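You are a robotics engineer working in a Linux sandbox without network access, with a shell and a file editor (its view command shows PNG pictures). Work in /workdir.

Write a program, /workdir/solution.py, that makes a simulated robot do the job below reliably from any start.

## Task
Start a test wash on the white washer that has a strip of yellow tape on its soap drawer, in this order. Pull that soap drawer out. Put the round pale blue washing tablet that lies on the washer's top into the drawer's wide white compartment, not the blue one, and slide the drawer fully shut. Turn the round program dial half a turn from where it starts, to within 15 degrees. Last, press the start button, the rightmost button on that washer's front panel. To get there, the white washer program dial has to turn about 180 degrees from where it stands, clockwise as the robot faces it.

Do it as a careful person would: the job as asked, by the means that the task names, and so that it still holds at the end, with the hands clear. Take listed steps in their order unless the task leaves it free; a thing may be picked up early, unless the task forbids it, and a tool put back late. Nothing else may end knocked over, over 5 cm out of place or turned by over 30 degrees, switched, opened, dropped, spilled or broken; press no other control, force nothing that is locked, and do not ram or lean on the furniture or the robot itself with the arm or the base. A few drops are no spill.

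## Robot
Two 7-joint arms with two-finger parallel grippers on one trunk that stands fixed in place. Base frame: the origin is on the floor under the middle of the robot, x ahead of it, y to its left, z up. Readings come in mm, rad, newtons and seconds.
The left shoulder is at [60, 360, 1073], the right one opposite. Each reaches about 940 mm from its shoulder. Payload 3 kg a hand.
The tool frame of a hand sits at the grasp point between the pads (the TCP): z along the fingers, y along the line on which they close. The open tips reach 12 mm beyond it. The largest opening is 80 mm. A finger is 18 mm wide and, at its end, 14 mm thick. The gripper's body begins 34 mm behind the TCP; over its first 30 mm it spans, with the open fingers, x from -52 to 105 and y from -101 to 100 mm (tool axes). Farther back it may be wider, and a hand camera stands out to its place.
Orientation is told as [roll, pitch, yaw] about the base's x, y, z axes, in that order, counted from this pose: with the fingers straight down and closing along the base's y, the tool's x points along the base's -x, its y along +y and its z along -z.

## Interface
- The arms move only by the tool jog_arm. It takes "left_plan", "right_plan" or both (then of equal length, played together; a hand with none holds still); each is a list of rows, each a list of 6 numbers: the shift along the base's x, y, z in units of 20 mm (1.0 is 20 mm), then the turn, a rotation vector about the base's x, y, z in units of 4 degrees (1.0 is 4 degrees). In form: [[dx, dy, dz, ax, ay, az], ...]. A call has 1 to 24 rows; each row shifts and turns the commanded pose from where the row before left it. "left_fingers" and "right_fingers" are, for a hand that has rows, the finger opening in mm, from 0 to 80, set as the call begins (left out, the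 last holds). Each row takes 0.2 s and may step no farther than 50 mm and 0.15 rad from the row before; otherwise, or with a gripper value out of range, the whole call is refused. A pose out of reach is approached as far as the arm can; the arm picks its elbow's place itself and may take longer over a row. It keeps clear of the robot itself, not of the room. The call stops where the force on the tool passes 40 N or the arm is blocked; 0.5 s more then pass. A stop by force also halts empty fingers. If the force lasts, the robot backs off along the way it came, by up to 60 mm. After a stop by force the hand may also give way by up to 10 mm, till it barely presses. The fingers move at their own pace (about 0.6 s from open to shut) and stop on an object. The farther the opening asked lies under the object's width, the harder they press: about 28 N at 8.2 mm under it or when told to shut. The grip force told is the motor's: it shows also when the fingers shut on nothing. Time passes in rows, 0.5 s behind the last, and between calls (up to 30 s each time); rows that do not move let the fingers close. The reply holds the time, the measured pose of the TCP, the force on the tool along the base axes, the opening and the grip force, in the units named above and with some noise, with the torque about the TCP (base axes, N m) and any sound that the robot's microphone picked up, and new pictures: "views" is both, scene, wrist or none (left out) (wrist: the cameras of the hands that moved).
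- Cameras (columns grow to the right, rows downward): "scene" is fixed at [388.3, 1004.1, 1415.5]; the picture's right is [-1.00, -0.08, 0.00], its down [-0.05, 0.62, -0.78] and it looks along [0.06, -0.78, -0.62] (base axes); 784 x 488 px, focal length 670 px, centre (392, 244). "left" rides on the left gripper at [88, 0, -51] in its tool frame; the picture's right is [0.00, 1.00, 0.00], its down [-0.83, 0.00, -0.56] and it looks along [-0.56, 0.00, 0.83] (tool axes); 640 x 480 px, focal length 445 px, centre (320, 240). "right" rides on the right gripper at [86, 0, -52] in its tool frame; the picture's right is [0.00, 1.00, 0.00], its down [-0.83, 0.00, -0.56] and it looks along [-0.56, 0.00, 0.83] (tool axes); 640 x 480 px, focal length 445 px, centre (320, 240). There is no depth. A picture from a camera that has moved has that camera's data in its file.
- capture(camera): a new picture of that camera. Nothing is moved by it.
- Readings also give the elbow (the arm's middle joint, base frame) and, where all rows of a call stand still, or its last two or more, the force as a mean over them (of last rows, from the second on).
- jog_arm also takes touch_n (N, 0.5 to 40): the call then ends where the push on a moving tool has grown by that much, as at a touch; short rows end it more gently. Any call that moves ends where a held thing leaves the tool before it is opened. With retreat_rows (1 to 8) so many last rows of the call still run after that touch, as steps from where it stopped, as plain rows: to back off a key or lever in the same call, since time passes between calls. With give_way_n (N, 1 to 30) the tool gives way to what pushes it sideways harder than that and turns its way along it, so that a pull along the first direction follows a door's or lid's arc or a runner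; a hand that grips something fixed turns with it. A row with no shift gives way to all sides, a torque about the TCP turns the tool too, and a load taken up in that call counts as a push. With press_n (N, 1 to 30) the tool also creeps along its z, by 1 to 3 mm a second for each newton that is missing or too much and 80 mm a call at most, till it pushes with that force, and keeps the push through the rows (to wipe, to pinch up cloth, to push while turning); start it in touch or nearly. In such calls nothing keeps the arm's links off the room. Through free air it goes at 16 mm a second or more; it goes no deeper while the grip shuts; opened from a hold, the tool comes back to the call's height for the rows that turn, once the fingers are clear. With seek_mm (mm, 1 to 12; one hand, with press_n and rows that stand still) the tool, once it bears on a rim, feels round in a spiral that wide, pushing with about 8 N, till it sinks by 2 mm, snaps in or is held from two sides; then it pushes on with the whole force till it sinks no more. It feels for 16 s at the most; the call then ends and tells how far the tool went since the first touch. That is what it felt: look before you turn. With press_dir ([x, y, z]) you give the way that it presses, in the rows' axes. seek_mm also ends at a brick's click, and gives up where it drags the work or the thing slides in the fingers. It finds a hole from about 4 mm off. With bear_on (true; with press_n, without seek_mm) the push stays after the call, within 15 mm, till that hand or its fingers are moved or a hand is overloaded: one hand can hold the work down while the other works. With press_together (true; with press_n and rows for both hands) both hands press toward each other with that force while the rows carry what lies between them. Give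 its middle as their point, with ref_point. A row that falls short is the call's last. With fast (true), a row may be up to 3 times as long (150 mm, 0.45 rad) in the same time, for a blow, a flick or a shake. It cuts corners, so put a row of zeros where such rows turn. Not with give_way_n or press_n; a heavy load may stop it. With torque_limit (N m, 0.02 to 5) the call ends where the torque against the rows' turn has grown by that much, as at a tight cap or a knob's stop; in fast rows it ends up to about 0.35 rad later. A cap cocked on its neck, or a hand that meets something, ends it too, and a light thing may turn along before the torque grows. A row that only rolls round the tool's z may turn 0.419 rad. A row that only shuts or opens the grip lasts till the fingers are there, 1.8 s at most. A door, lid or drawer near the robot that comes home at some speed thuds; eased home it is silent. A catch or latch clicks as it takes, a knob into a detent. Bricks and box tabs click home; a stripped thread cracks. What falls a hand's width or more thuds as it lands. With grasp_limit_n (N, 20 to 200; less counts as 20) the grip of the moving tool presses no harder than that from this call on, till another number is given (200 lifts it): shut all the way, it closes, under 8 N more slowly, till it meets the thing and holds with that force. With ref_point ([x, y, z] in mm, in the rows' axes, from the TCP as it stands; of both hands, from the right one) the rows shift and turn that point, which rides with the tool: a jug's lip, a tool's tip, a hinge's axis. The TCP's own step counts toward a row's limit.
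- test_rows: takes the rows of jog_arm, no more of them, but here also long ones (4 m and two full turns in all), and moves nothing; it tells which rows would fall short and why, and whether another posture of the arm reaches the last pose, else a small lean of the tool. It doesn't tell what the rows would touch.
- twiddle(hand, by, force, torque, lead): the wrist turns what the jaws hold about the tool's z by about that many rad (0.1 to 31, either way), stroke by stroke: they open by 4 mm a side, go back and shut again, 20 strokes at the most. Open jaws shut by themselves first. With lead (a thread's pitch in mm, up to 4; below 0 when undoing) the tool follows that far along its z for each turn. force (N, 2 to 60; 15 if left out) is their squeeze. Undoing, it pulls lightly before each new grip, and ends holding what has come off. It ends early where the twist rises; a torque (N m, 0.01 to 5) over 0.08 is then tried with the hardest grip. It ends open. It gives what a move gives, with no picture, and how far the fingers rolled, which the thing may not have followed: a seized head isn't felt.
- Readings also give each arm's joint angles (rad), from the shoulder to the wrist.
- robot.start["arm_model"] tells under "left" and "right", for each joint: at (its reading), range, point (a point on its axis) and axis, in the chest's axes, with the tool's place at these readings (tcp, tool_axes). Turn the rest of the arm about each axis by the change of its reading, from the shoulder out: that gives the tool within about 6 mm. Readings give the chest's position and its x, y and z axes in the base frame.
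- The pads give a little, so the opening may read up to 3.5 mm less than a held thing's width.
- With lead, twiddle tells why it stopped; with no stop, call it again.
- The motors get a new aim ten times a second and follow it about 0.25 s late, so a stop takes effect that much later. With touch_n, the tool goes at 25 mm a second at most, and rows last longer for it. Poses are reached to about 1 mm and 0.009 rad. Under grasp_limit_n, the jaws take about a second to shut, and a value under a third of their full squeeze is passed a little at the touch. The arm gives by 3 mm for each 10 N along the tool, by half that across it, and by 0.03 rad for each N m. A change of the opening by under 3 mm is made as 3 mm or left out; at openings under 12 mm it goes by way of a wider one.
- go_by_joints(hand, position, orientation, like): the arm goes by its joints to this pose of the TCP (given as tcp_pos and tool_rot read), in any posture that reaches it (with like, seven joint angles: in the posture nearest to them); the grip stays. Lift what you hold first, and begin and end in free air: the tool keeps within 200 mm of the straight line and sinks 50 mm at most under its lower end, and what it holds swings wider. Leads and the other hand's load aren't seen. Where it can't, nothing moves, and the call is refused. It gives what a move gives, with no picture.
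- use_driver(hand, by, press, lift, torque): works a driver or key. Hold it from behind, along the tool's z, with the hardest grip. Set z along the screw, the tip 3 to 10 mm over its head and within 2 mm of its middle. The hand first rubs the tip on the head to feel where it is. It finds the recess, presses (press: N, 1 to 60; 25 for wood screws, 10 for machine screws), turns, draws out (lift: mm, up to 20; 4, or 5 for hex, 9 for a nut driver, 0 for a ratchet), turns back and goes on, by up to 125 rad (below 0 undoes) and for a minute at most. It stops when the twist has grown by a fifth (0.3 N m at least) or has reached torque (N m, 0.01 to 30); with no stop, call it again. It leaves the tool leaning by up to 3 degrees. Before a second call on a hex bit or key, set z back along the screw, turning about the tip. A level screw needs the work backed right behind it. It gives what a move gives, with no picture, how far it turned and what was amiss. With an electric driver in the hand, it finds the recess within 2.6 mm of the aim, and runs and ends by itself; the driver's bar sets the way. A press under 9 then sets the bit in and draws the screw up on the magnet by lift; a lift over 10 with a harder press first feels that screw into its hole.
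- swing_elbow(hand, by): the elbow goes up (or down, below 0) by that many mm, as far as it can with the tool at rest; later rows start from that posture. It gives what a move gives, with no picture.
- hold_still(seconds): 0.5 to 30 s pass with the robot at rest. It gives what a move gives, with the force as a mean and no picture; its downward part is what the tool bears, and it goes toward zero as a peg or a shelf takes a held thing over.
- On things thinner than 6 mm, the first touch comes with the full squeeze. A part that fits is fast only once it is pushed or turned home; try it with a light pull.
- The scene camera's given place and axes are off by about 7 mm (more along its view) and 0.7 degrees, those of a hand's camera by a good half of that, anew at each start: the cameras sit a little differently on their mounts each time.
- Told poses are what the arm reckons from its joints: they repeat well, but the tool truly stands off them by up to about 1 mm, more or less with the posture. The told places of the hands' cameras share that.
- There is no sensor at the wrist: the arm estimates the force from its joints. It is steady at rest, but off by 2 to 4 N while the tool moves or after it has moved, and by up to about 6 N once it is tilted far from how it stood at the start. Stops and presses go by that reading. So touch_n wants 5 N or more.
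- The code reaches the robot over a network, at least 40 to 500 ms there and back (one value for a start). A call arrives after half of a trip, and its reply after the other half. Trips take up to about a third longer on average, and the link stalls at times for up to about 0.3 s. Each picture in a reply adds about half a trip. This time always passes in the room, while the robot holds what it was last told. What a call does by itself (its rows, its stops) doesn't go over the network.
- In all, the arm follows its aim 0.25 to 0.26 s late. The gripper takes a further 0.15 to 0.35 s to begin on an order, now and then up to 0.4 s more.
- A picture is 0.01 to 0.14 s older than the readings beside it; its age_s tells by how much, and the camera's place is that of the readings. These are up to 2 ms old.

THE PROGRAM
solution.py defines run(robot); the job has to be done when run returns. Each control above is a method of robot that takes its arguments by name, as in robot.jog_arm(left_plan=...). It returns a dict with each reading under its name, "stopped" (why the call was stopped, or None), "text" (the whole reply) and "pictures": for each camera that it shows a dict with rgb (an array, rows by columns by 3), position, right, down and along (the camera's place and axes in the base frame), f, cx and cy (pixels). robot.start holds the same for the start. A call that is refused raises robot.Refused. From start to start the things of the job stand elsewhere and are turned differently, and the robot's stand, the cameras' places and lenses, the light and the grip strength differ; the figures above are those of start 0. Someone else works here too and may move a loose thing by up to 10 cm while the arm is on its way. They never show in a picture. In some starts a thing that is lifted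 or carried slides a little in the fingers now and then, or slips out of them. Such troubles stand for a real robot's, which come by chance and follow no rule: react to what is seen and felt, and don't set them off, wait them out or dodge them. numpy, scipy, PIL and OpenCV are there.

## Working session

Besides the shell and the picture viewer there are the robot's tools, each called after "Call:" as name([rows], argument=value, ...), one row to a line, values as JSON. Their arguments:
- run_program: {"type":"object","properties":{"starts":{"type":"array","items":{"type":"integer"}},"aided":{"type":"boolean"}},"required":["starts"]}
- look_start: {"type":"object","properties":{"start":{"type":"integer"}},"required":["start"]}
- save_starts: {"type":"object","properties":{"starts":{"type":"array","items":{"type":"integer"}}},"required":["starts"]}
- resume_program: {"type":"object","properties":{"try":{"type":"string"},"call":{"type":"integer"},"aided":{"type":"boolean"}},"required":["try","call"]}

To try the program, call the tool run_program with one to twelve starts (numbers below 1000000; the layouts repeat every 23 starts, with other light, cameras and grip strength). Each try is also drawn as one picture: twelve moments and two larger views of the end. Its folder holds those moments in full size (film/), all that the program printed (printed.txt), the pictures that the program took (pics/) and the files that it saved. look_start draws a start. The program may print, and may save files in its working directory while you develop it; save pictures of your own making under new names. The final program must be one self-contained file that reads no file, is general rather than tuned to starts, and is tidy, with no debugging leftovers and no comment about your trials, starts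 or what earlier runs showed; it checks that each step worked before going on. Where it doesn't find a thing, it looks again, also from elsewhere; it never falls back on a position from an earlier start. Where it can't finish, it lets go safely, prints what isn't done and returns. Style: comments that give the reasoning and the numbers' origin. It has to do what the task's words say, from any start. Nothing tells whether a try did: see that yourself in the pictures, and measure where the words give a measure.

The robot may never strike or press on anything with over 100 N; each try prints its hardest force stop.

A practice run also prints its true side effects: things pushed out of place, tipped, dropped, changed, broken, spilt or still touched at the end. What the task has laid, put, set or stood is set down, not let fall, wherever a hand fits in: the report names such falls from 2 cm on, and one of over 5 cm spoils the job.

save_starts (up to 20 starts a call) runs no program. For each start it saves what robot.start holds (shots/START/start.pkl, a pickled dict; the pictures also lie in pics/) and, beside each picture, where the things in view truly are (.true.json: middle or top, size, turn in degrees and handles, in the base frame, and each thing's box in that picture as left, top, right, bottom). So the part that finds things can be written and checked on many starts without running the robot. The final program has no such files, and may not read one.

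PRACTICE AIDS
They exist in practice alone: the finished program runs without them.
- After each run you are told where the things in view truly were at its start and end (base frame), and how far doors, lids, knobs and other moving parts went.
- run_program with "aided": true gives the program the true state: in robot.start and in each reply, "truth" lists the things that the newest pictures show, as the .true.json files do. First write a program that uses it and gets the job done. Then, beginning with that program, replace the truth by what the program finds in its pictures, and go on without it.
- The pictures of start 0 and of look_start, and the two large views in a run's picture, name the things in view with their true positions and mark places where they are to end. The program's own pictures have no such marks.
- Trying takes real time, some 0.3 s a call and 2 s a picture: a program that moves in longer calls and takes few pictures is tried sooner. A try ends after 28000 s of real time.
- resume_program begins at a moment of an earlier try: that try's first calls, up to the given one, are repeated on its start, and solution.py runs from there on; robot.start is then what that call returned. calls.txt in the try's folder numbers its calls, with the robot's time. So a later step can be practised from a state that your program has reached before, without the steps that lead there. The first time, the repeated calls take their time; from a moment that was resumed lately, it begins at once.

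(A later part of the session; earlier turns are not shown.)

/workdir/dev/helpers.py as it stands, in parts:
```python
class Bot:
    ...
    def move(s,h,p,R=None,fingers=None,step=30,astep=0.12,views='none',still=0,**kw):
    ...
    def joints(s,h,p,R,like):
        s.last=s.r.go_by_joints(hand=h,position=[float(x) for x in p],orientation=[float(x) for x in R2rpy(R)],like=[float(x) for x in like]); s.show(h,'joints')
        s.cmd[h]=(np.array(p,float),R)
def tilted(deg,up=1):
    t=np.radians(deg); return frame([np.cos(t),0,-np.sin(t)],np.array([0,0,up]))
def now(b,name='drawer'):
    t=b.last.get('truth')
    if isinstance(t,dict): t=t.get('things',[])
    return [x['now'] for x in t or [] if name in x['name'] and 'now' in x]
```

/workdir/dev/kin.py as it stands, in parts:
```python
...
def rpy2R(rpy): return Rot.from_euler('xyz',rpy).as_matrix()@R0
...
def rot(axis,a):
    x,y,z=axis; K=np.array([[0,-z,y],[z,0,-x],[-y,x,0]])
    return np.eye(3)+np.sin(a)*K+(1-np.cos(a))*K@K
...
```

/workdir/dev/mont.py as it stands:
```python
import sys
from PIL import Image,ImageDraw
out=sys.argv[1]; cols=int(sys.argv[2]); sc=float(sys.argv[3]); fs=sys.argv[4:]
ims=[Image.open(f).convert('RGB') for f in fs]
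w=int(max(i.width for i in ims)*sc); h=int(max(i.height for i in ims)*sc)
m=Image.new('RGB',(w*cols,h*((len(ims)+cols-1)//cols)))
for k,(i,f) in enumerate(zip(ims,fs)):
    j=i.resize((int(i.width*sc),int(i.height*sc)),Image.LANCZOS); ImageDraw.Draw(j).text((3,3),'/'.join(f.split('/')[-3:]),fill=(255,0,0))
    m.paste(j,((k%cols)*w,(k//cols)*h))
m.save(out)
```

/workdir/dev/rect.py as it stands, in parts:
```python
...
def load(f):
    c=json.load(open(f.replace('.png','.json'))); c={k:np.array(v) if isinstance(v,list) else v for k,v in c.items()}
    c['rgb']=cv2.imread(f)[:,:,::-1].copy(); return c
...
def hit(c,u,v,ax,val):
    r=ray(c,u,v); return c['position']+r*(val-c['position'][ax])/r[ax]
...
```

View /workdir/pics/m.png

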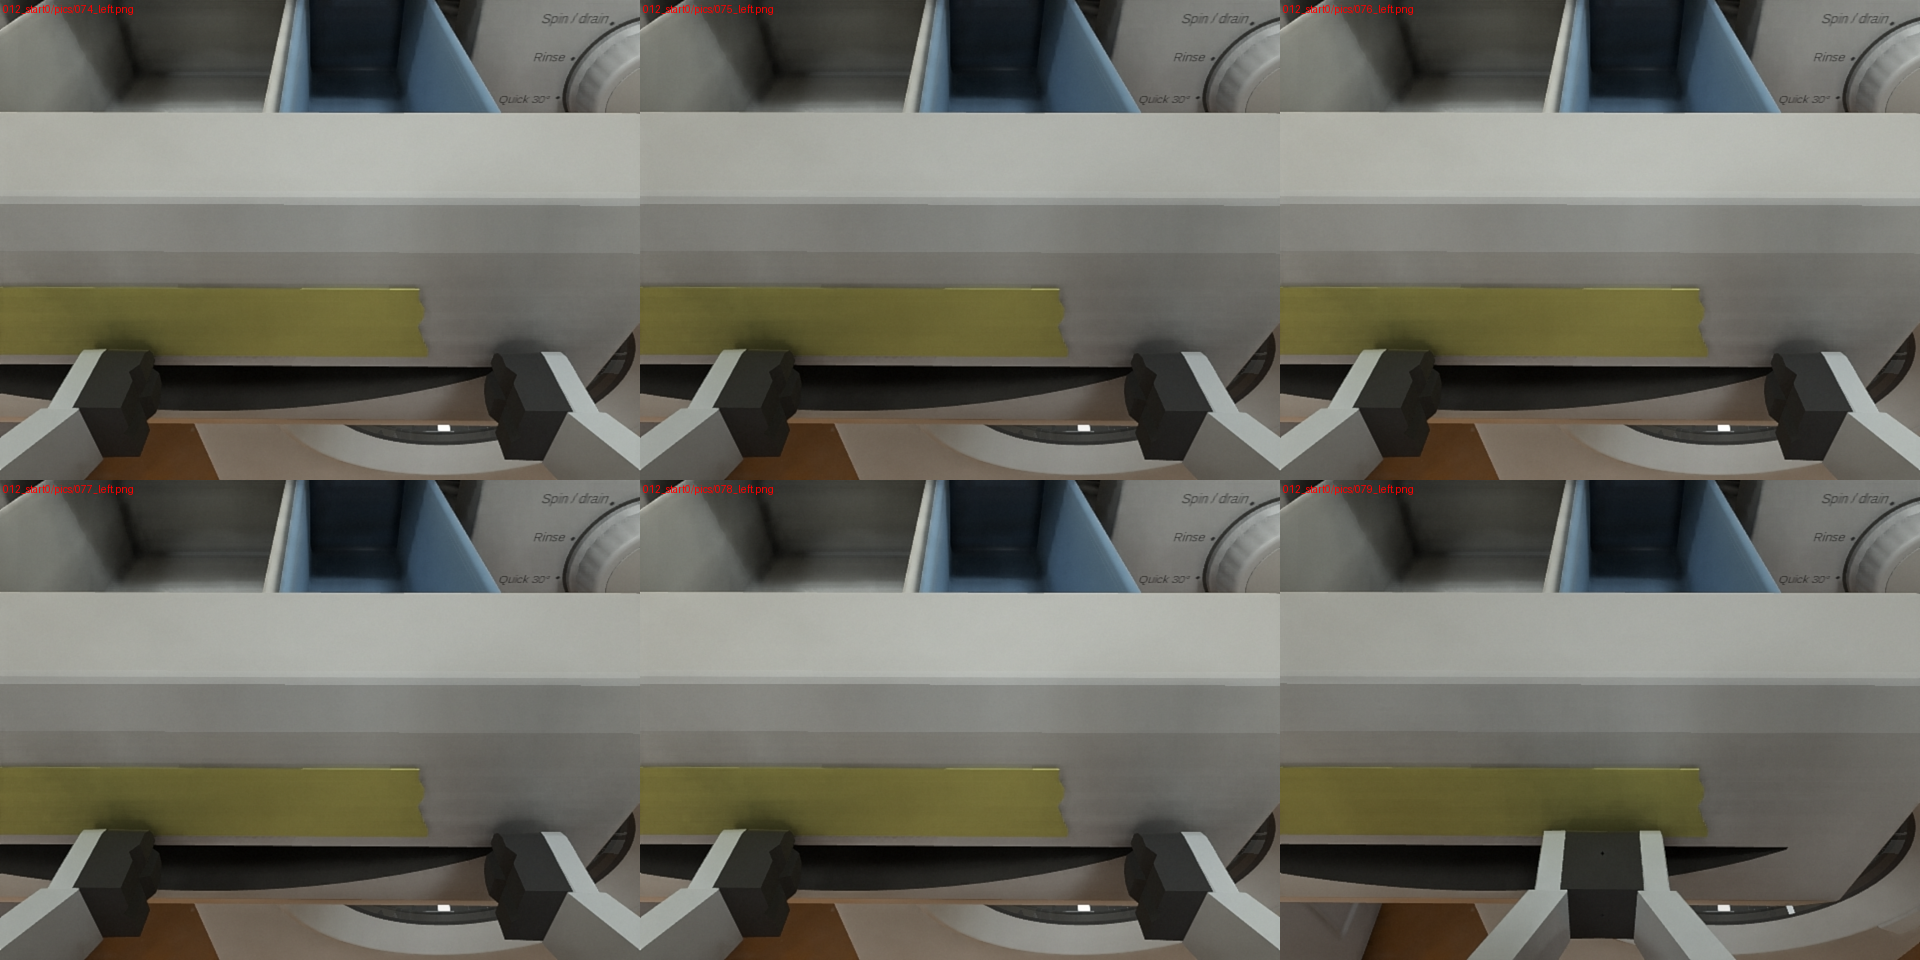

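```bash
cd /workdir; cat runs/012_start0/printed.txt | sed -n 5,12p | cut -c1-250; cat runs/012_start0/calls.txt | sed -n 38,52p
```

```text
move t 95.9 [322.1, 519.9, 769.5] z [ 0.99 -0.   -0.17] F [0.4, 4.8, -0.1] M [-0.48, -0.27, -0.26] gap 0.0 21.3 q [-2.57  1.23  0.81  2.8   1.58  0.47 -0.54]
move t 97.3 [321.7, 489.6, 778.0] z [ 0.98 -0.   -0.17] F [0.7, 4.7, -0.7] M [-0.56, -0.02, -0.58] gap 0.0 21.9 q [-2.53  1.18  0.78  2.86  1.67  0.53 -0.64]
    ["left hand out of reach, approached as far as the arm can: row 2 (row 2: the arm would meet the robot's body; short by 23.0 mm and 0.0 rad)"]
move t 98.5 [321.8, 489.7, 778.0] z [ 0.98 -0.   -0.17] F [0.7, 4.6, -0.7] M [-0.57, -0.02, -0.59] gap 0.0 22.2 q [-2.53  1.18  0.78  2.86  1.67  0.53 -0.64]
    ["left hand out of reach, approached as far as the arm can: row 1 (row 1: the arm would meet the robot's body; short by 8.0 mm and 0.0 rad)"]
move t 125.9 [339.0, 484.7, 779.1] z [ 0.99  0.   -0.17] F [-0.9, 4.4, 0.3] M [-0.54, -0.14, -0.47] gap 0.0 21.5 q [-0.64  0.64 -0.26  2.94  2.25  1.79 -0.23]
[164.0]
move t 127.7 [339.0, 484.7, 779.1] z [ 0.99  0.   -0.17] F [-0.9, 4.3, 0.2] M [-0.55, -0.15, -0.47] gap 79.9 0.2 q [-0.64  0.64 -0.26  2.94  2.25  1.79 -0.23]
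38 84.2 s jog_arm
39 86.2 s jog_arm
40 90.8 s go_by_joints
41 92.7 s jog_arm
42 94.3 s jog_arm
43 95.9 s jog_arm
44 97.3 s jog_arm
45 98.5 s jog_arm
46 106.8 s jog_arm
47 112.4 s jog_arm
48 118.0 s jog_arm
49 123.7 s jog_arm
50 125.9 s jog_arm
51 127.7 s jog_arm
52 128.9 s jog_arm
```

```bash
cd /workdir/dev; python3 - <<'E'
from rect import *
np.set_printoptions(precision=0,suppress=True)
c=load('../start0/pics/000_scene.png')
print('table',hit(c,558,80,2,740),hit(c,635,445,2,740))
print('washer top',hit(c,70,138,2,848),hit(c,352,151,2,848),hit(c,265,455,2,848))
c=load('../shots/5/pics/000_scene.png')
print('table5',hit(c,419,132,2,740),hit(c,556,93,2,740),hit(c,784,445,2,740))
c=load('../shots/5/pics/000_left.png')
n=np.array([.7071,-.7071,0]); l=np.array([.7071,.7071,0]); o=np.array([665,2,0])
W=lambda p:np.array([(p-o)@n,(p-o)@l,p[2]])
f=hit(c,394,112,2,0); print('neighbour foot',W(f))
for z in (800,850,900,950): print(z,W(hit(c,490,350,2,z)))
c=load('../runs/010_start0/pics/005_right.png')
for y in (800,850,900): print(y,hit(c,318,141,1,y),hit(c,40,141,1,y))
c=load('../start0/pics/000_right.png')
print('banner foot',hit(c,107,205,2,40),hit(c,0,155,2,40), 'washer right',hit(c,320,285,2,848))
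E
cd ..; python3 dev/mont.py pics/m.png 2 1 shots/11/pics/000_scene.png shots/21/pics/000_scene.png shots/9/pics/000_scene.png shots/7/pics/000_scene.png
```

```text
table [ 115. -496.  740.] [140. 511. 740.]
washer top [1014.   42.  848.] [530.  48. 848.] [542. 630. 848.]
table5 [ 151. -503.  740.] [-208. -500.  740.] [172. 342. 740.]
neighbour foot [-31. 416.   0.]
800 [-11. 461. 800.]
850 [-31. 402. 850.]
900 [-50. 343. 900.]
950 [-70. 284. 950.]
800 [485. 800. 876.] [997. 800. 877.]
850 [485. 850. 864.] [1029.  850.  866.]
900 [485. 900. 853.] [1060.  900.  855.]
banner foot [ 946. -553.   40.] [ 795. -793.   40.] washer right [561.  48. 848.]
```

View /workdir/pics/m.png

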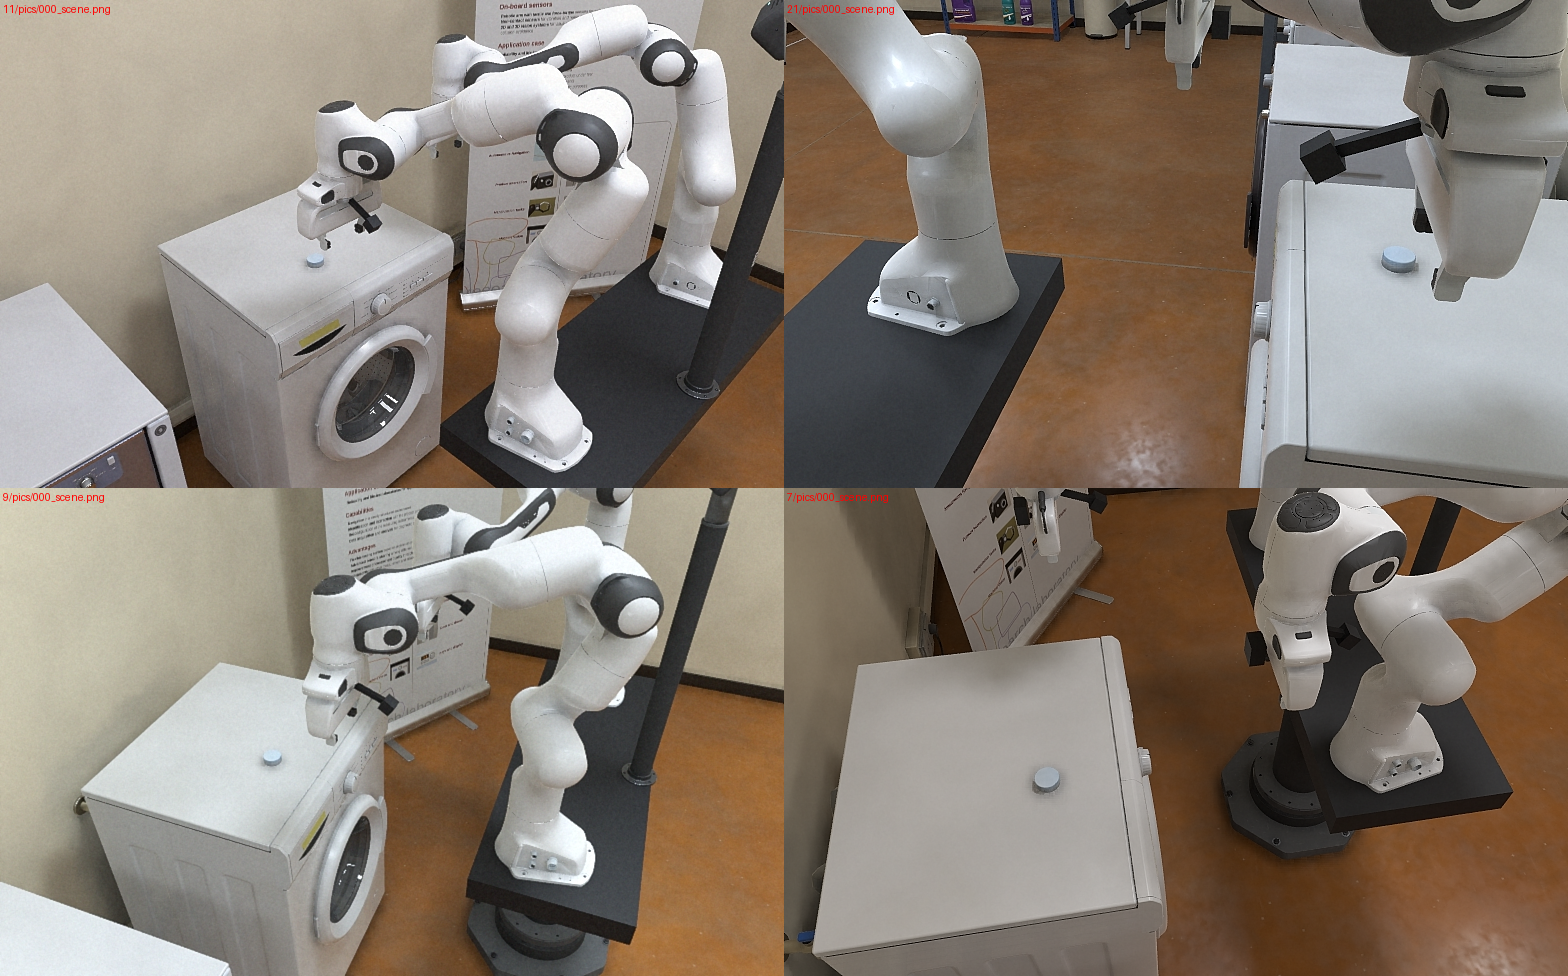

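```bash
cd /workdir/dev; python3 - <<'E'
import pickle,cv2,numpy as np
from kin import *
np.set_printoptions(precision=3,suppress=True,linewidth=200)
tiles=[]
for s in range(23):
    d=pickle.load(open(f'../shots/{s}/start.pkl','rb'))
    for h in ('left','right'):
        c=d['pictures'][h]; R=rpy2R(d[h+'_tool_rot']); p=np.array(d[h+'_tcp_pos'])
        if s<8: print(s,h,R.T@(c['position']-p),R.T@c['along'],R.T@c['right'],c['f'],c['cx'],c['cy'],c['rgb'].shape)
    if s in (0,3,5,7,9,16,22,11):
        im=d['pictures']['left']['rgb']
        tiles.append(cv2.resize(im[320:480],None,fx=1.5,fy=1.5,interpolation=cv2.INTER_CUBIC))
cv2.imwrite('../pics/m.png',np.vstack([np.hstack(tiles[i:i+2]) for i in range(0,8,2)])[:,:,::-1])
E
```

```text
0 left [ 88.048   0.024 -50.764] [-0.563 -0.     0.826] [-0.  1.  0.] 445.2 320.0 240.0 (480, 640, 3)
0 right [ 86.    0.3 -51.6] [-0.563 -0.     0.827] [-0.001  1.    -0.   ] 445.2 320.0 240.0 (480, 640, 3)
1 left [ 86.456   0.127 -51.741] [-0.563 -0.001  0.827] [0.    1.    0.001] 445.2 320.0 240.0 (480, 640, 3)
1 right [ 85.903   0.186 -51.428] [-0.563 -0.002  0.826] [-0.001  1.     0.002] 445.2 320.0 240.0 (480, 640, 3)
2 left [ 86.803   0.07  -51.727] [-0.563 -0.     0.826] [0. 1. 0.] 445.2 320.0 240.0 (480, 640, 3)
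2 right [ 86.7  -0.1 -51.6] [-0.563  0.     0.826] [ 0.  1. -0.] 445.2 320.0 240.0 (480, 640, 3)
3 left [ 86.503   0.1   -51.627] [-0.564 -0.001  0.826] [-0.     1.     0.001] 445.2 320.0 240.0 (480, 640, 3)
3 right [ 86.399   0.456 -51.401] [-0.564 -0.001  0.826] [0.    1.    0.001] 445.2 320.0 240.0 (480, 640, 3)
4 left [ 86.399   0.576 -51.399] [-0.562 -0.001  0.827] [-0.001  1.     0.   ] 445.2 320.0 240.0 (480, 640, 3)
4 right [ 86.5   0.7 -51.4] [-0.562 -0.     0.827] [-0.001  1.     0.   ] 445.2 320.0 240.0 (480, 640, 3)
5 left [ 86.5   0.1 -51.7] [-0.562  0.     0.827] [0.001 1.    0.   ] 445.2 320.0 240.0 (480, 640, 3)
5 right [ 87.003   0.074 -51.626] [-0.562 -0.     0.827] [0.001 1.    0.001] 445.2 320.0 240.0 (480, 640, 3)
6 left [ 86.496  -0.17  -51.774] [-0.563 -0.001  0.826] [0.    1.    0.001] 445.2 320.0 240.0 (480, 640, 3)
6 right [ 86.4  -0.2 -51.6] [-0.564 -0.002  0.826] [-0.001  1.     0.001] 445.2 320.0 240.0 (480, 640, 3)
7 left [ 87.   -0.3 -51.6] [-0.564 -0.     0.826] [-0.002  1.    -0.001] 445.2 320.0 240.0 (480, 640, 3)
7 right [ 87.097  -0.2   -51.474] [-0.564  0.     0.826] [-0.001  1.    -0.001] 445.2 320.0 240.0 (480, 640, 3)
```

View /workdir/pics/m.png

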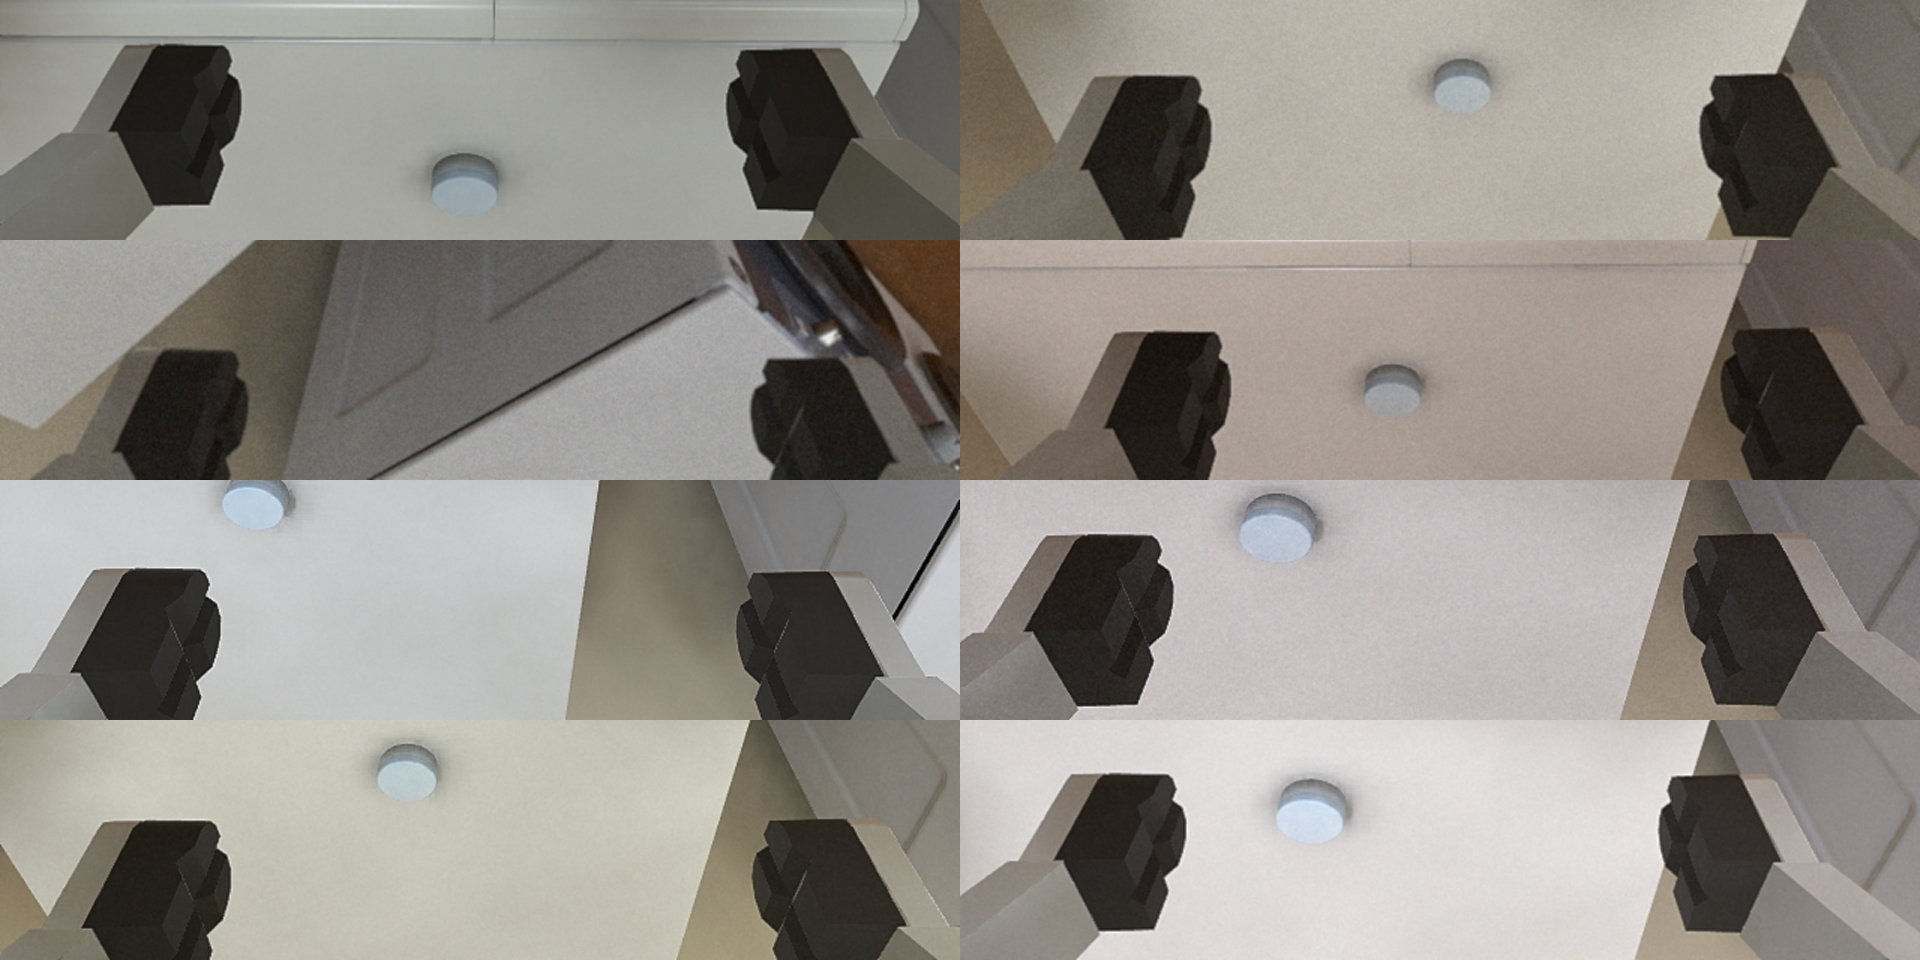

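```bash
cd /workdir; cat > dev/e10.py <<'E'
def run(robot):
    b=Bot(robot); h='left'; H=tilted(0)
    roll=lambda d:H@rot([0,0,1],np.radians(d))
    b.joints(h,[470,450,900],tilted(10),[-1.66,1.0,0.77,2.46,2.13,1.07,-0.55])
    b.move(h,[450,400,810],H,views='wrist',fingers=80)
    b.move(h,[440,331,790],H,views='wrist')
    b.move(h,[470,331,777],H,views='wrist')
    b.move(h,[440,190,790],H,views='wrist')
    b.move(h,[470,170,772],H,views='wrist')
    b.move(h,[470,331,777],H)
    b.move(h,[470,331,777],roll(-90),views='both')
    b.move(h,[502,331,777],roll(-90),step=3,touch_n=6,views='wrist')
    b.move(h,[502,331,777],fingers=0,still=6,views='wrist')
    for d in range(-75,91,15):
        b.move(h,[502,331,777],roll(d),astep=0.07,still=2,views='scene'); print(d+90,now(b,'dial'))
    b.move(h,[502,331,777],fingers=80,still=5,views='wrist'); print(now(b,'dial'))
    b.move(h,[470,331,777],views='wrist')
    b.move(h,[470,331,777],H,views='wrist')
    b.move(h,[485,153,772],H,fingers=0,views='wrist')
    b.move(h,[510,153,772],H,step=1,touch_n=8,views='wrist'); print(now(b,'button'))
    b.move(h,[485,153,772],H,views='wrist',fingers=80)
    b.move(h,[470,170,772],H,views='wrist')
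    b.move(h,[440,190,790],H,views='both')
E
cat dev/kin.py dev/helpers.py dev/e10.py > solution.py
```

```text
(no output)
```

Call:
run_program(starts=[0], aided=true)

```text
start 0: the program ran to its end; ended at 72 s after 30 calls; force stops 0; side effects: none; picture: runs/013_start0/film.png
truly, at the start (base frame, mm): white washer soap drawer middle [574.0, 531.0, 770.0], slid to 0.0 (shut 0.0, open 170.0); washing tablet middle [687.0, 395.0, 857.0], turned -90.0 degrees; white washer program dial middle [508.0, 331.0, 777.0], turned to 0.0 degrees (shut 0.0, open 324.0); white washer start button middle [517.0, 153.0, 772.0], slid to -0.0 (shut 0.0, open 2.0); masking tape strip middle [518.0, 522.0, 792.0], turned -90.0 degrees; white washer no spin button middle [517.0, 186.0, 772.0], slid to -0.0 (shut 0.0, open 2.0); white washer rinse plus button middle [517.0, 209.0, 772.0], slid to -0.0 (shut 0.0, open 2.0)
truly, at the end (base frame, mm): white washer soap drawer middle [574.0, 531.0, 770.0], slid to 0.0 (shut 0.0, open 170.0); washing tablet middle [687.0, 395.0, 857.0], turned -90.0 degrees; white washer program dial middle [508.0, 331.0, 777.0], turned to 180.9 degrees (shut 0.0, open 324.0); white washer start button middle [517.0, 153.0, 772.0], slid to -0.0 (shut 0.0, open 2.0); white washer no spin button middle [517.0, 186.0, 772.0], slid to -0.0 (shut 0.0, open 2.0); white washer rinse plus button middle [517.0, 209.0, 772.0], slid to -0.0 (shut 0.0, open 2.0); masking tape strip middle [518.0, 522.0, 792.0], turned -90.0 degrees; white washer door middle [526.0, 337.0, 468.0], turned to 0.0 degrees (shut 0.0, open 135.0)
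truly, parts that move: white washer soap drawer slides from 0 (shut) to 170 (open) mm: 0 at the start, 0 to 0 on the way, 0 at the end; white washer program dial turns from 0 (shut) to 324 (open) degrees: 0 at the start, 0 to 180.9 on the way, 180.9 at the end; white washer start button slides from 0 (shut) to 2 (open) mm: -0 at the start, -0 to 1.5 on the way, -0 at the end; white washer no spin button slides from 0 (shut) to 2 (open) mm: -0 at the start, -0 to -0 on the way, -0 at the end; white washer rinse plus button slides from 0 (shut) to 2 (open) mm: -0 at the start, -0 to -0 on the way, -0 at the end; white washer door turns from 0 (shut) to 135 (open) degrees: 0 at the start, 0 to 0 on the way, 0 at the end
.43  1.54 -0.82]
90 [90.7]
move t 40.1 [501.0, 329.8, 777.4] z [ 1. -0.  0.] F [-2.5, 2.2, 0.9] M [-0.52, -0.33, -0.41] gap 52.2 28.1 q [-1.15  1.13  0.65  2.66  2.47  1.58 -1.04]
105 [105.5]
move t 42.3 [501.1, 329.5, 777.1] z [ 1. -0.  0.] F [-3.4, 1.8, 2.1] M [-0.48, -0.35, -0.41] gap 52.2 27.3 q [-1.08  1.08  0.63  2.67  2.51  1.62 -1.25]
    ['heard: click']
120 [120.4]
move t 44.5 [500.8, 329.4, 776.9] z [ 1. -0.  0.] F [-5.1, 3.3, 1.5] M [-0.49, -0.71, -0.1] gap 52.2 27.9 q [-1.02  1.04  0.6   2.68  2.56  1.66 -1.47]
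135 [135.4]
move t 46.7 [500.3, 329.4, 776.4] z [ 1. -0.  0.] F [-4.6, 1.3, -2.4] M [-0.62, -0.01, -0.64] gap 52.2 27.9 q [-0.96  1.    0.57  2.68  2.58  1.7  -1.69]
    ['heard: click']
150 [150.5]
move t 48.9 [499.9, 329.4, 776.1] z [ 1. -0.  0.] F [-3.1, 0.1, -2.1] M [-0.42, 0.24, -0.58] gap 52.2 27.6 q [-0.89  0.97  0.55  2.69  2.64  1.73 -1.9 ]
165 [165.5]
move t 51.1 [499.8, 329.5, 776.0] z [ 1. -0.  0.] F [-5.7, 1.7, 1.2] M [-0.47, 0.23, -0.32] gap 51.8 26.8 q [-0.88  0.96  0.54  2.69  2.64  1.74 -2.16]
180 [180.8]
move t 54.1 [499.8, 329.5, 776.0] z [ 1. -0.  0.] F [0.7, 3.9, -0.4] M [-0.48, -0.17, -0.32] gap 79.9 0.0 q [-0.88  0.96  0.54  2.69  2.64  1.74 -2.16]
[180.9]
move t 55.5 [470.4, 331.2, 776.5] z [ 1. -0.  0.] F [-0.2, 3.2, -0.2] M [-0.2, -0.33, -0.48] gap 79.9 0.0 q [-0.88  0.96  0.49  2.76  2.59  1.8  -2.18]
move t 59.2 [470.4, 330.6, 776.6] z [ 1.  0. -0.] F [-0.6, 3.6, -0.6] M [-0.41, -0.21, -0.4] gap 79.9 0.0 q [-1.26  1.18  0.62  2.72  2.35  1.56 -0.86]
move t 61.5 [485.5, 152.1, 771.5] z [ 1.    0.01 -0.  ] F [-1.0, 5.2, -0.4] M [-0.36, -0.17, -0.22] gap 0.0 21.9 q [-0.89  1.6   0.75  2.55  2.5   1.81 -1.16]
move t 67.2 [504.0, 152.7, 771.4] z [ 1.  0. -0.] F [-3.9, 3.9, -1.3] M [-0.46, -0.17, -0.39] gap 0.0 21.7 q [-0.9   1.59  0.78  2.52  2.53  1.76 -1.15]
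    ['heard: click', "stopped in row 24 (left hand): the force on the tool changed by as much as was asked; the commanded pose now lies on the row's line, as far along as the tool got"]
[1.5, -0.0, -0.0]
move t 68.7 [485.7, 152.7, 772.5] z [ 1.    0.01 -0.  ] F [-0.6, 4.8, -0.2] M [-0.35, -0.28, -0.55] gap 79.6 0.0 q [-0.9   1.59  0.76  2.55  2.51  1.8  -1.16]
move t 69.9 [470.3, 169.6, 772.3] z [ 1. -0.  0.] F [-0.5, 2.2, -0.5] M [-0.37, -0.31, -0.36] gap 79.6 0.1 q [-0.93  1.55  0.71  2.6   2.48  1.81 -1.14]
move t 71.2 [440.6, 190.0, 789.9] z [ 1. -0.  0.] F [0.9, 3.1, -1.6] M [-0.1, -0.3, -0.34] gap 79.6 0.0 q [-0.99  1.48  0.67  2.72  2.43  1.84 -1.14]
```

```bash
cd /workdir; d=$(ls -d runs/*/ | tail -1); cat ${d}printed.txt | head -36 | cut -c1-180; ls ${d}pics/*left.png
```

```text
joints t 4.6 [470.1, 449.9, 900.0] z [ 0.98  0.   -0.17] F [0.3, 3.7, -0.5] M [-0.47, -0.14, -0.32] gap 79.9 0.1 q [-1.99  0.56  1.37  2.89  2.61  0.99 -0.41]
move t 6.3 [450.0, 399.4, 810.1] z [ 1. -0. -0.] F [0.1, 3.2, 0.3] M [-0.51, -0.1, -0.27] gap 79.9 0.0 q [-1.52  0.98  0.67  2.81  2.25  1.4  -0.73]
move t 7.7 [446.0, 374.3, 802.7] z [ 1. -0.  0.] F [-0.3, 4.8, -0.1] M [-0.37, 0.1, -0.47] gap 79.9 0.1 q [-1.47  1.05  0.64  2.81  2.26  1.44 -0.8 ]
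    ["left hand out of reach, approached as far as the arm can: row 2 (row 2: the arm would meet the robot's body; short by 21.0 mm and 0.0 rad)"]
move t 9.1 [469.6, 331.2, 776.5] z [ 1. -0. -0.] F [-0.3, 4.1, -0.7] M [-0.52, -0.12, -0.27] gap 79.9 0.0 q [-1.34  1.24  0.63  2.71  2.31  1.5  -0.9 ]
move t 11.1 [440.0, 189.8, 789.5] z [ 1.    0.01 -0.  ] F [0.1, 4.4, -1.4] M [-0.39, -0.12, -0.59] gap 79.9 0.1 q [-1.07  1.56  0.65  2.71  2.36  1.79 -1.21]
move t 12.5 [470.0, 169.7, 771.9] z [ 1.  0. -0.] F [-1.2, 3.6, 0.8] M [-0.51, 0.04, -0.35] gap 79.9 0.0 q [-0.96  1.59  0.71  2.6   2.44  1.8  -1.17]
move t 14.9 [470.3, 330.8, 776.6] z [1. 0. 0.] F [-2.1, 2.1, -0.7] M [-0.37, -0.18, -0.26] gap 79.9 0.0 q [-1.26  1.19  0.62  2.72  2.35  1.56 -0.86]
move t 18.5 [470.7, 330.3, 776.6] z [ 1.   -0.   -0.01] F [-0.3, 3.7, 0.8] M [-0.37, -0.11, -0.32] gap 79.9 0.1 q [-1.58  1.43  0.67  2.68  2.19  1.28  0.52]
move t 21.9 [502.0, 330.7, 776.3] z [ 1.   -0.   -0.01] F [-1.9, 2.4, 0.2] M [-0.52, -0.1, -0.25] gap 79.9 0.0 q [-1.54  1.45  0.74  2.62  2.26  1.25  0.52]
move t 24.8 [501.8, 330.7, 777.5] z [ 1. -0. -0.] F [-3.6, 4.1, 3.8] M [-0.41, -0.72, -0.4] gap 52.2 27.5 q [-1.54  1.45  0.74  2.62  2.26  1.25  0.52]
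move t 27.0 [501.4, 330.7, 777.6] z [1. 0. 0.] F [-4.0, 4.0, 1.5] M [-0.63, -0.73, -0.58] gap 52.2 27.3 q [-1.49  1.42  0.73  2.62  2.28  1.3   0.28]
15 [15.5]
move t 29.2 [501.3, 330.6, 777.6] z [1. 0. 0.] F [-3.9, 4.9, 0.7] M [-0.33, -0.38, -0.26] gap 52.2 27.8 q [-1.44  1.36  0.72  2.63  2.3   1.35  0.06]
30 [30.7]
move t 31.4 [501.3, 330.4, 777.7] z [1. 0. 0.] F [-3.1, 5.2, 2.9] M [-0.43, -0.3, -0.36] gap 52.2 27.5 q [-1.38  1.32  0.71  2.64  2.33  1.4  -0.16]
    ['heard: click']
45 [45.4]
move t 33.6 [501.1, 330.2, 777.6] z [1. 0. 0.] F [-2.7, 3.7, 1.7] M [-0.41, -0.38, -0.34] gap 52.2 27.4 q [-1.32  1.26  0.7   2.64  2.36  1.45 -0.38]
60 [60.5]
move t 35.7 [501.1, 330.1, 777.6] z [1. 0. 0.] F [-3.1, 4.3, 3.4] M [-0.43, 0.02, -0.56] gap 52.2 28.3 q [-1.27  1.22  0.68  2.65  2.39  1.49 -0.61]
    ['heard: click']
75 [75.5]
move t 37.9 [501.0, 329.9, 777.5] z [ 1. -0.  0.] F [-2.9, 2.1, 1.9] M [-0.45, -0.48, -0.45] gap 52.2 27.6 q [-1.21  1.18  0.67  2.66  2.43  1.54 -0.82]
90 [90.7]
move t 40.1 [501.0, 329.8, 777.4] z [ 1. -0.  0.] F [-2.5, 2.2, 0.9] M [-0.52, -0.33, -0.41] gap 52.2 28.1 q [-1.15  1.13  0.65  2.66  2.47  1.58 -1.04]
105 [105.5]
move t 42.3 [501.1, 329.5, 777.1] z [ 1. -0.  0.] F [-3.4, 1.8, 2.1] M [-0.48, -0.35, -0.41] gap 52.2 27.3 q [-1.08  1.08  0.63  2.67  2.51  1.62 -1.25]
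    ['heard: click']
120 [120.4]
move t 44.5 [500.8, 329.4, 776.9] z [ 1. -0.  0.] F [-5.1, 3.3, 1.5] M [-0.49, -0.71, -0.1] gap 52.2 27.9 q [-1.02  1.04  0.6   2.68  2.56  1.66 -1.47]
135 [135.4]
move t 46.7 [500.3, 329.4, 776.4] z [ 1. -0.  0.] F [-4.6, 1.3, -2.4] M [-0.62, -0.01, -0.64] gap 52.2 27.9 q [-0.96  1.    0.57  2.68  2.58  1.7  -1.69]
    ['heard: click']
150 [150.5]
move t 48.9 [499.9, 329.4, 776.1] z [ 1. -0.  0.] F [-3.1, 0.1, -2.1] M [-0.42, 0.24, -0.58] gap 52.2 27.6 q [-0.89  0.97  0.55  2.69  2.64  1.73 -1.9 ]
runs/013_start0/pics/000_left.png
runs/013_start0/pics/002_left.png
runs/013_start0/pics/004_left.png
runs/013_start0/pics/005_left.png
runs/013_start0/pics/006_left.png
runs/013_start0/pics/007_left.png
runs/013_start0/pics/010_left.png
runs/013_start0/pics/011_left.png
runs/013_start0/pics/012_left.png
runs/013_start0/pics/026_left.png
runs/013_start0/pics/027_left.png
runs/013_start0/pics/028_left.png
runs/013_start0/pics/030_left.png
runs/013_start0/pics/033_left.png
runs/013_start0/pics/034_left.png
runs/013_start0/pics/035_left.png
```

```bash
cd /workdir; d=runs/013_start0/pics; python3 dev/mont.py pics/m.png 3 1 $d/005_left.png $d/028_left.png $d/012_left.png $d/007_left.png $d/034_left.png $d/030_left.png
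```

```text
(no output)
```

View /workdir/pics/m.png

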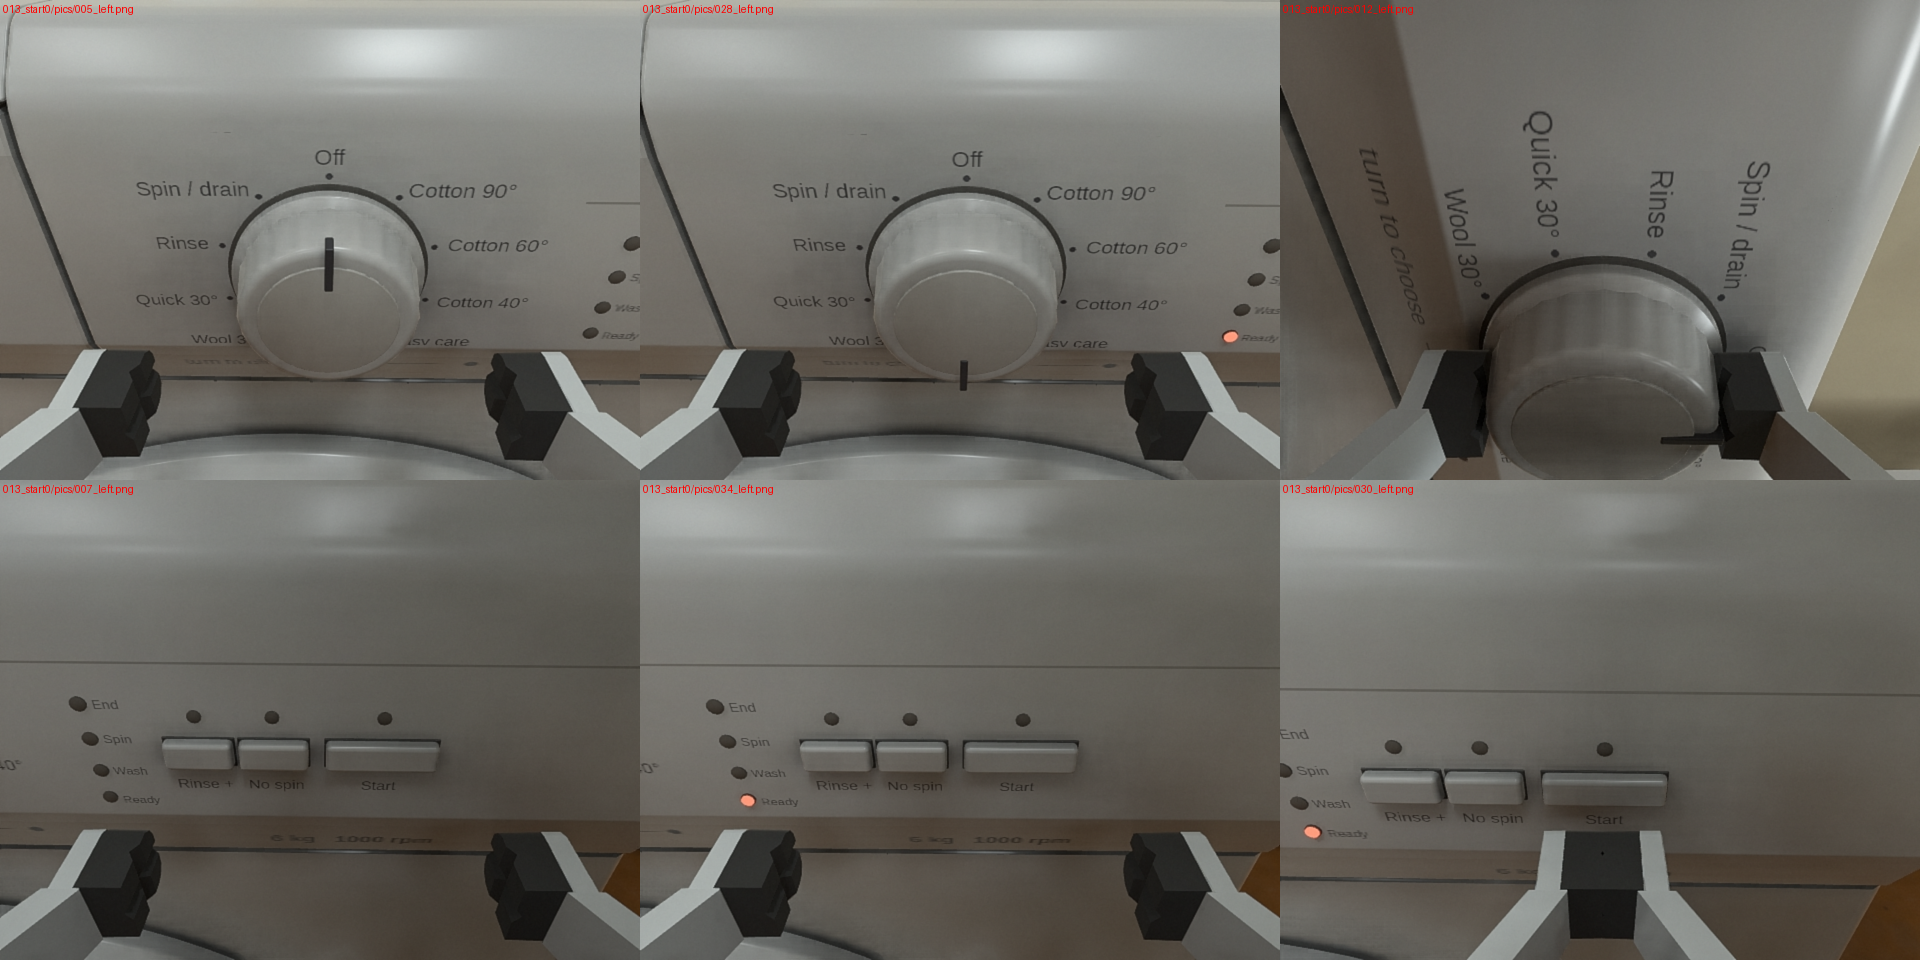

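```bash
cd /workdir; tail -8 runs/013_start0/calls.txt; cat > dev/e11.py <<'E'
def run(robot):
    b=Bot(robot); h='left'; H=tilted(0)
    b.move(h,[500,153,772],H,step=3,still=2)
    for x in (502,503,504,505,506,507,508):
        b.move(h,[x,153,772],H,still=3,views='wrist'); print(now(b,'button'))
    b.move(h,[485,153,772],H,views='wrist')
    b.last=robot.hold_still(seconds=5); print(b.last['text'][-200:])
    b.move(h,[470,170,772],H,views='wrist',fingers=80)
E
cat dev/kin.py dev/helpers.py dev/e11.py > solution.py
```

```text
23 54.1 s jog_arm
24 55.5 s jog_arm
25 59.2 s jog_arm
26 61.5 s jog_arm
27 67.2 s jog_arm
28 68.7 s jog_arm
29 69.9 s jog_arm
30 71.2 s jog_arm
```

Call:
resume_program(try="runs/013_start0", call=25, aided=true)

```text
start 0: the program ran to its end; ended at 95 s after 13 calls; force stops 0; side effects: washer c rinse plus was changed; washer c no spin was changed; washer c rinse plus was pressed out of turn; washer c no spin was pressed out of turn; picture: runs/014_start0/film.png
truly, at the start (base frame, mm): white washer soap drawer middle [574.0, 531.0, 770.0], slid to 0.0 (shut 0.0, open 170.0); washing tablet middle [687.0, 395.0, 857.0], turned -90.0 degrees; white washer program dial middle [508.0, 331.0, 777.0], turned to 0.0 degrees (shut 0.0, open 324.0); white washer start button middle [517.0, 153.0, 772.0], slid to -0.0 (shut 0.0, open 2.0); masking tape strip middle [518.0, 522.0, 792.0], turned -90.0 degrees; white washer no spin button middle [517.0, 186.0, 772.0], slid to -0.0 (shut 0.0, open 2.0); white washer rinse plus button middle [517.0, 209.0, 772.0], slid to -0.0 (shut 0.0, open 2.0)
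truly, at the end (base frame, mm): white washer soap drawer middle [574.0, 531.0, 770.0], slid to 0.0 (shut 0.0, open 170.0); washing tablet middle [687.0, 395.0, 857.0], turned -90.0 degrees; white washer program dial middle [508.0, 331.0, 777.0], turned to 180.9 degrees (shut 0.0, open 324.0); white washer start button middle [517.0, 153.0, 772.0], slid to -0.0 (shut 0.0, open 2.0); white washer no spin button middle [517.0, 186.0, 772.0], slid to -0.0 (shut 0.0, open 2.0); white washer rinse plus button middle [517.0, 209.0, 772.0], slid to -0.0 (shut 0.0, open 2.0); white washer door middle [526.0, 337.0, 468.0], turned to 0.0 degrees (shut 0.0, open 135.0); masking tape strip middle [518.0, 522.0, 792.0], turned -90.0 degrees
truly, parts that move: white washer soap drawer slides from 0 (shut) to 170 (open) mm: 0 at the start, 0 to 0 on the way, 0 at the end; white washer program dial turns from 0 (shut) to 324 (open) degrees: 0 at the start, 0 to 180.9 on the way, 180.9 at the end; white washer start button slides from 0 (shut) to 2 (open) mm: -0 at the start, -0 to -0 on the way, -0 at the end; white washer no spin button slides from 0 (shut) to 2 (open) mm: -0 at the start, -0 to 2 on the way, -0 at the end; white washer rinse plus button slides from 0 (shut) to 2 (open) mm: -0 at the start, -0 to 1.9 on the way, -0 at the end; white washer door turns from 0 (shut) to 135 (open) degrees: 0 at the start, 0 to 0 on the way, 0 at the end; white washer drum turns from 0 (shut) to 360 (open) degrees: -0 at the start, -0 to -0 on the way, -0 at the end
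move t 74.5 [500.2, 154.0, 770.3] z [ 1. -0. -0.] F [-1.0, 4.4, -1.3] M [-0.52, -0.21, -0.44] gap 79.9 0.0 q [-0.91  1.6   0.78  2.52  2.52  1.76 -1.16]
move t 76.1 [502.5, 154.1, 770.1] z [ 1. -0.  0.] F [-2.2, 3.6, -0.6] M [-0.64, -0.3, -0.17] gap 79.9 0.0 q [-0.91  1.6   0.78  2.52  2.52  1.76 -1.16]
[-0.0, -0.0, -0.0]
move t 77.9 [503.0, 154.0, 770.1] z [1. 0. 0.] F [-4.2, 3.5, -1.1] M [-0.56, -0.36, -0.15] gap 79.9 0.0 q [-0.91  1.6   0.78  2.52  2.52  1.76 -1.16]
[-0.0, 0.0, 0.0]
move t 79.7 [503.7, 153.7, 770.3] z [1.   0.01 0.  ] F [-5.0, 4.7, -0.3] M [-0.45, -0.27, -0.24] gap 79.9 0.0 q [-0.91  1.6   0.78  2.51  2.52  1.76 -1.16]
[-0.0, 0.6, 0.6]
move t 81.4 [504.2, 153.8, 770.1] z [1.   0.01 0.  ] F [-5.4, 4.8, -0.3] M [-0.51, -0.34, -0.21] gap 79.9 0.0 q [-0.91  1.6   0.78  2.51  2.52  1.76 -1.16]
    ['heard: click, click']
[-0.0, 1.2, 1.2]
move t 83.2 [504.6, 153.8, 770.1] z [1.   0.01 0.  ] F [-5.8, 4.7, -0.7] M [-0.5, -0.38, -0.1] gap 79.9 0.1 q [-0.91  1.6   0.78  2.51  2.52  1.76 -1.16]
[-0.0, 1.6, 1.5]
move t 85.0 [505.0, 153.7, 770.3] z [1.   0.01 0.  ] F [-7.8, 4.5, -0.7] M [-0.46, -0.42, 0.07] gap 79.9 0.1 q [-0.91  1.6   0.78  2.51  2.53  1.76 -1.16]
[-0.0, 2.0, 1.9]
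move t 86.8 [505.1, 153.7, 770.3] z [1.   0.01 0.  ] F [-8.8, 4.7, -0.5] M [-0.47, -0.43, 0.11] gap 79.9 0.0 q [-0.91  1.6   0.78  2.51  2.53  1.76 -1.16]
[-0.0, 2.0, 1.9]
move t 88.1 [485.7, 154.0, 770.8] z [1. 0. 0.] F [0.5, 3.1, -1.5] M [-0.24, -0.25, -0.25] gap 79.9 0.1 q [-0.89  1.58  0.75  2.55  2.51  1.8  -1.15]
int angles: [0.773, -0.042, 0.091, 2.093, 0.005, 1.091, 0.862]
right_elbow: [104.0, -306.9, 1391.9]
chest position: [-0.0, -0.1, 1073.0]
chest axes: [[1.0, 0.0, 0.0], [0.0, 1.0, 0.0], [0.0, 0.0, 1.0]]
move t 95.1 [470.4, 170.8, 770.4] z [ 1. -0.  0.] F [1.0, 3.4, -1.4] M [-0.47, -0.48, -0.26] gap 79.9 0.1 q [-0.92  1.55  0.71  2.6   2.48  1.82 -1.13]
```

```bash
cd /workdir; d=$(ls -d runs/*/ | tail -1); python3 dev/mont.py pics/m.png 3 1 $(ls ${d}pics/*left.png | tail -3)
```

```text
(no output)
```

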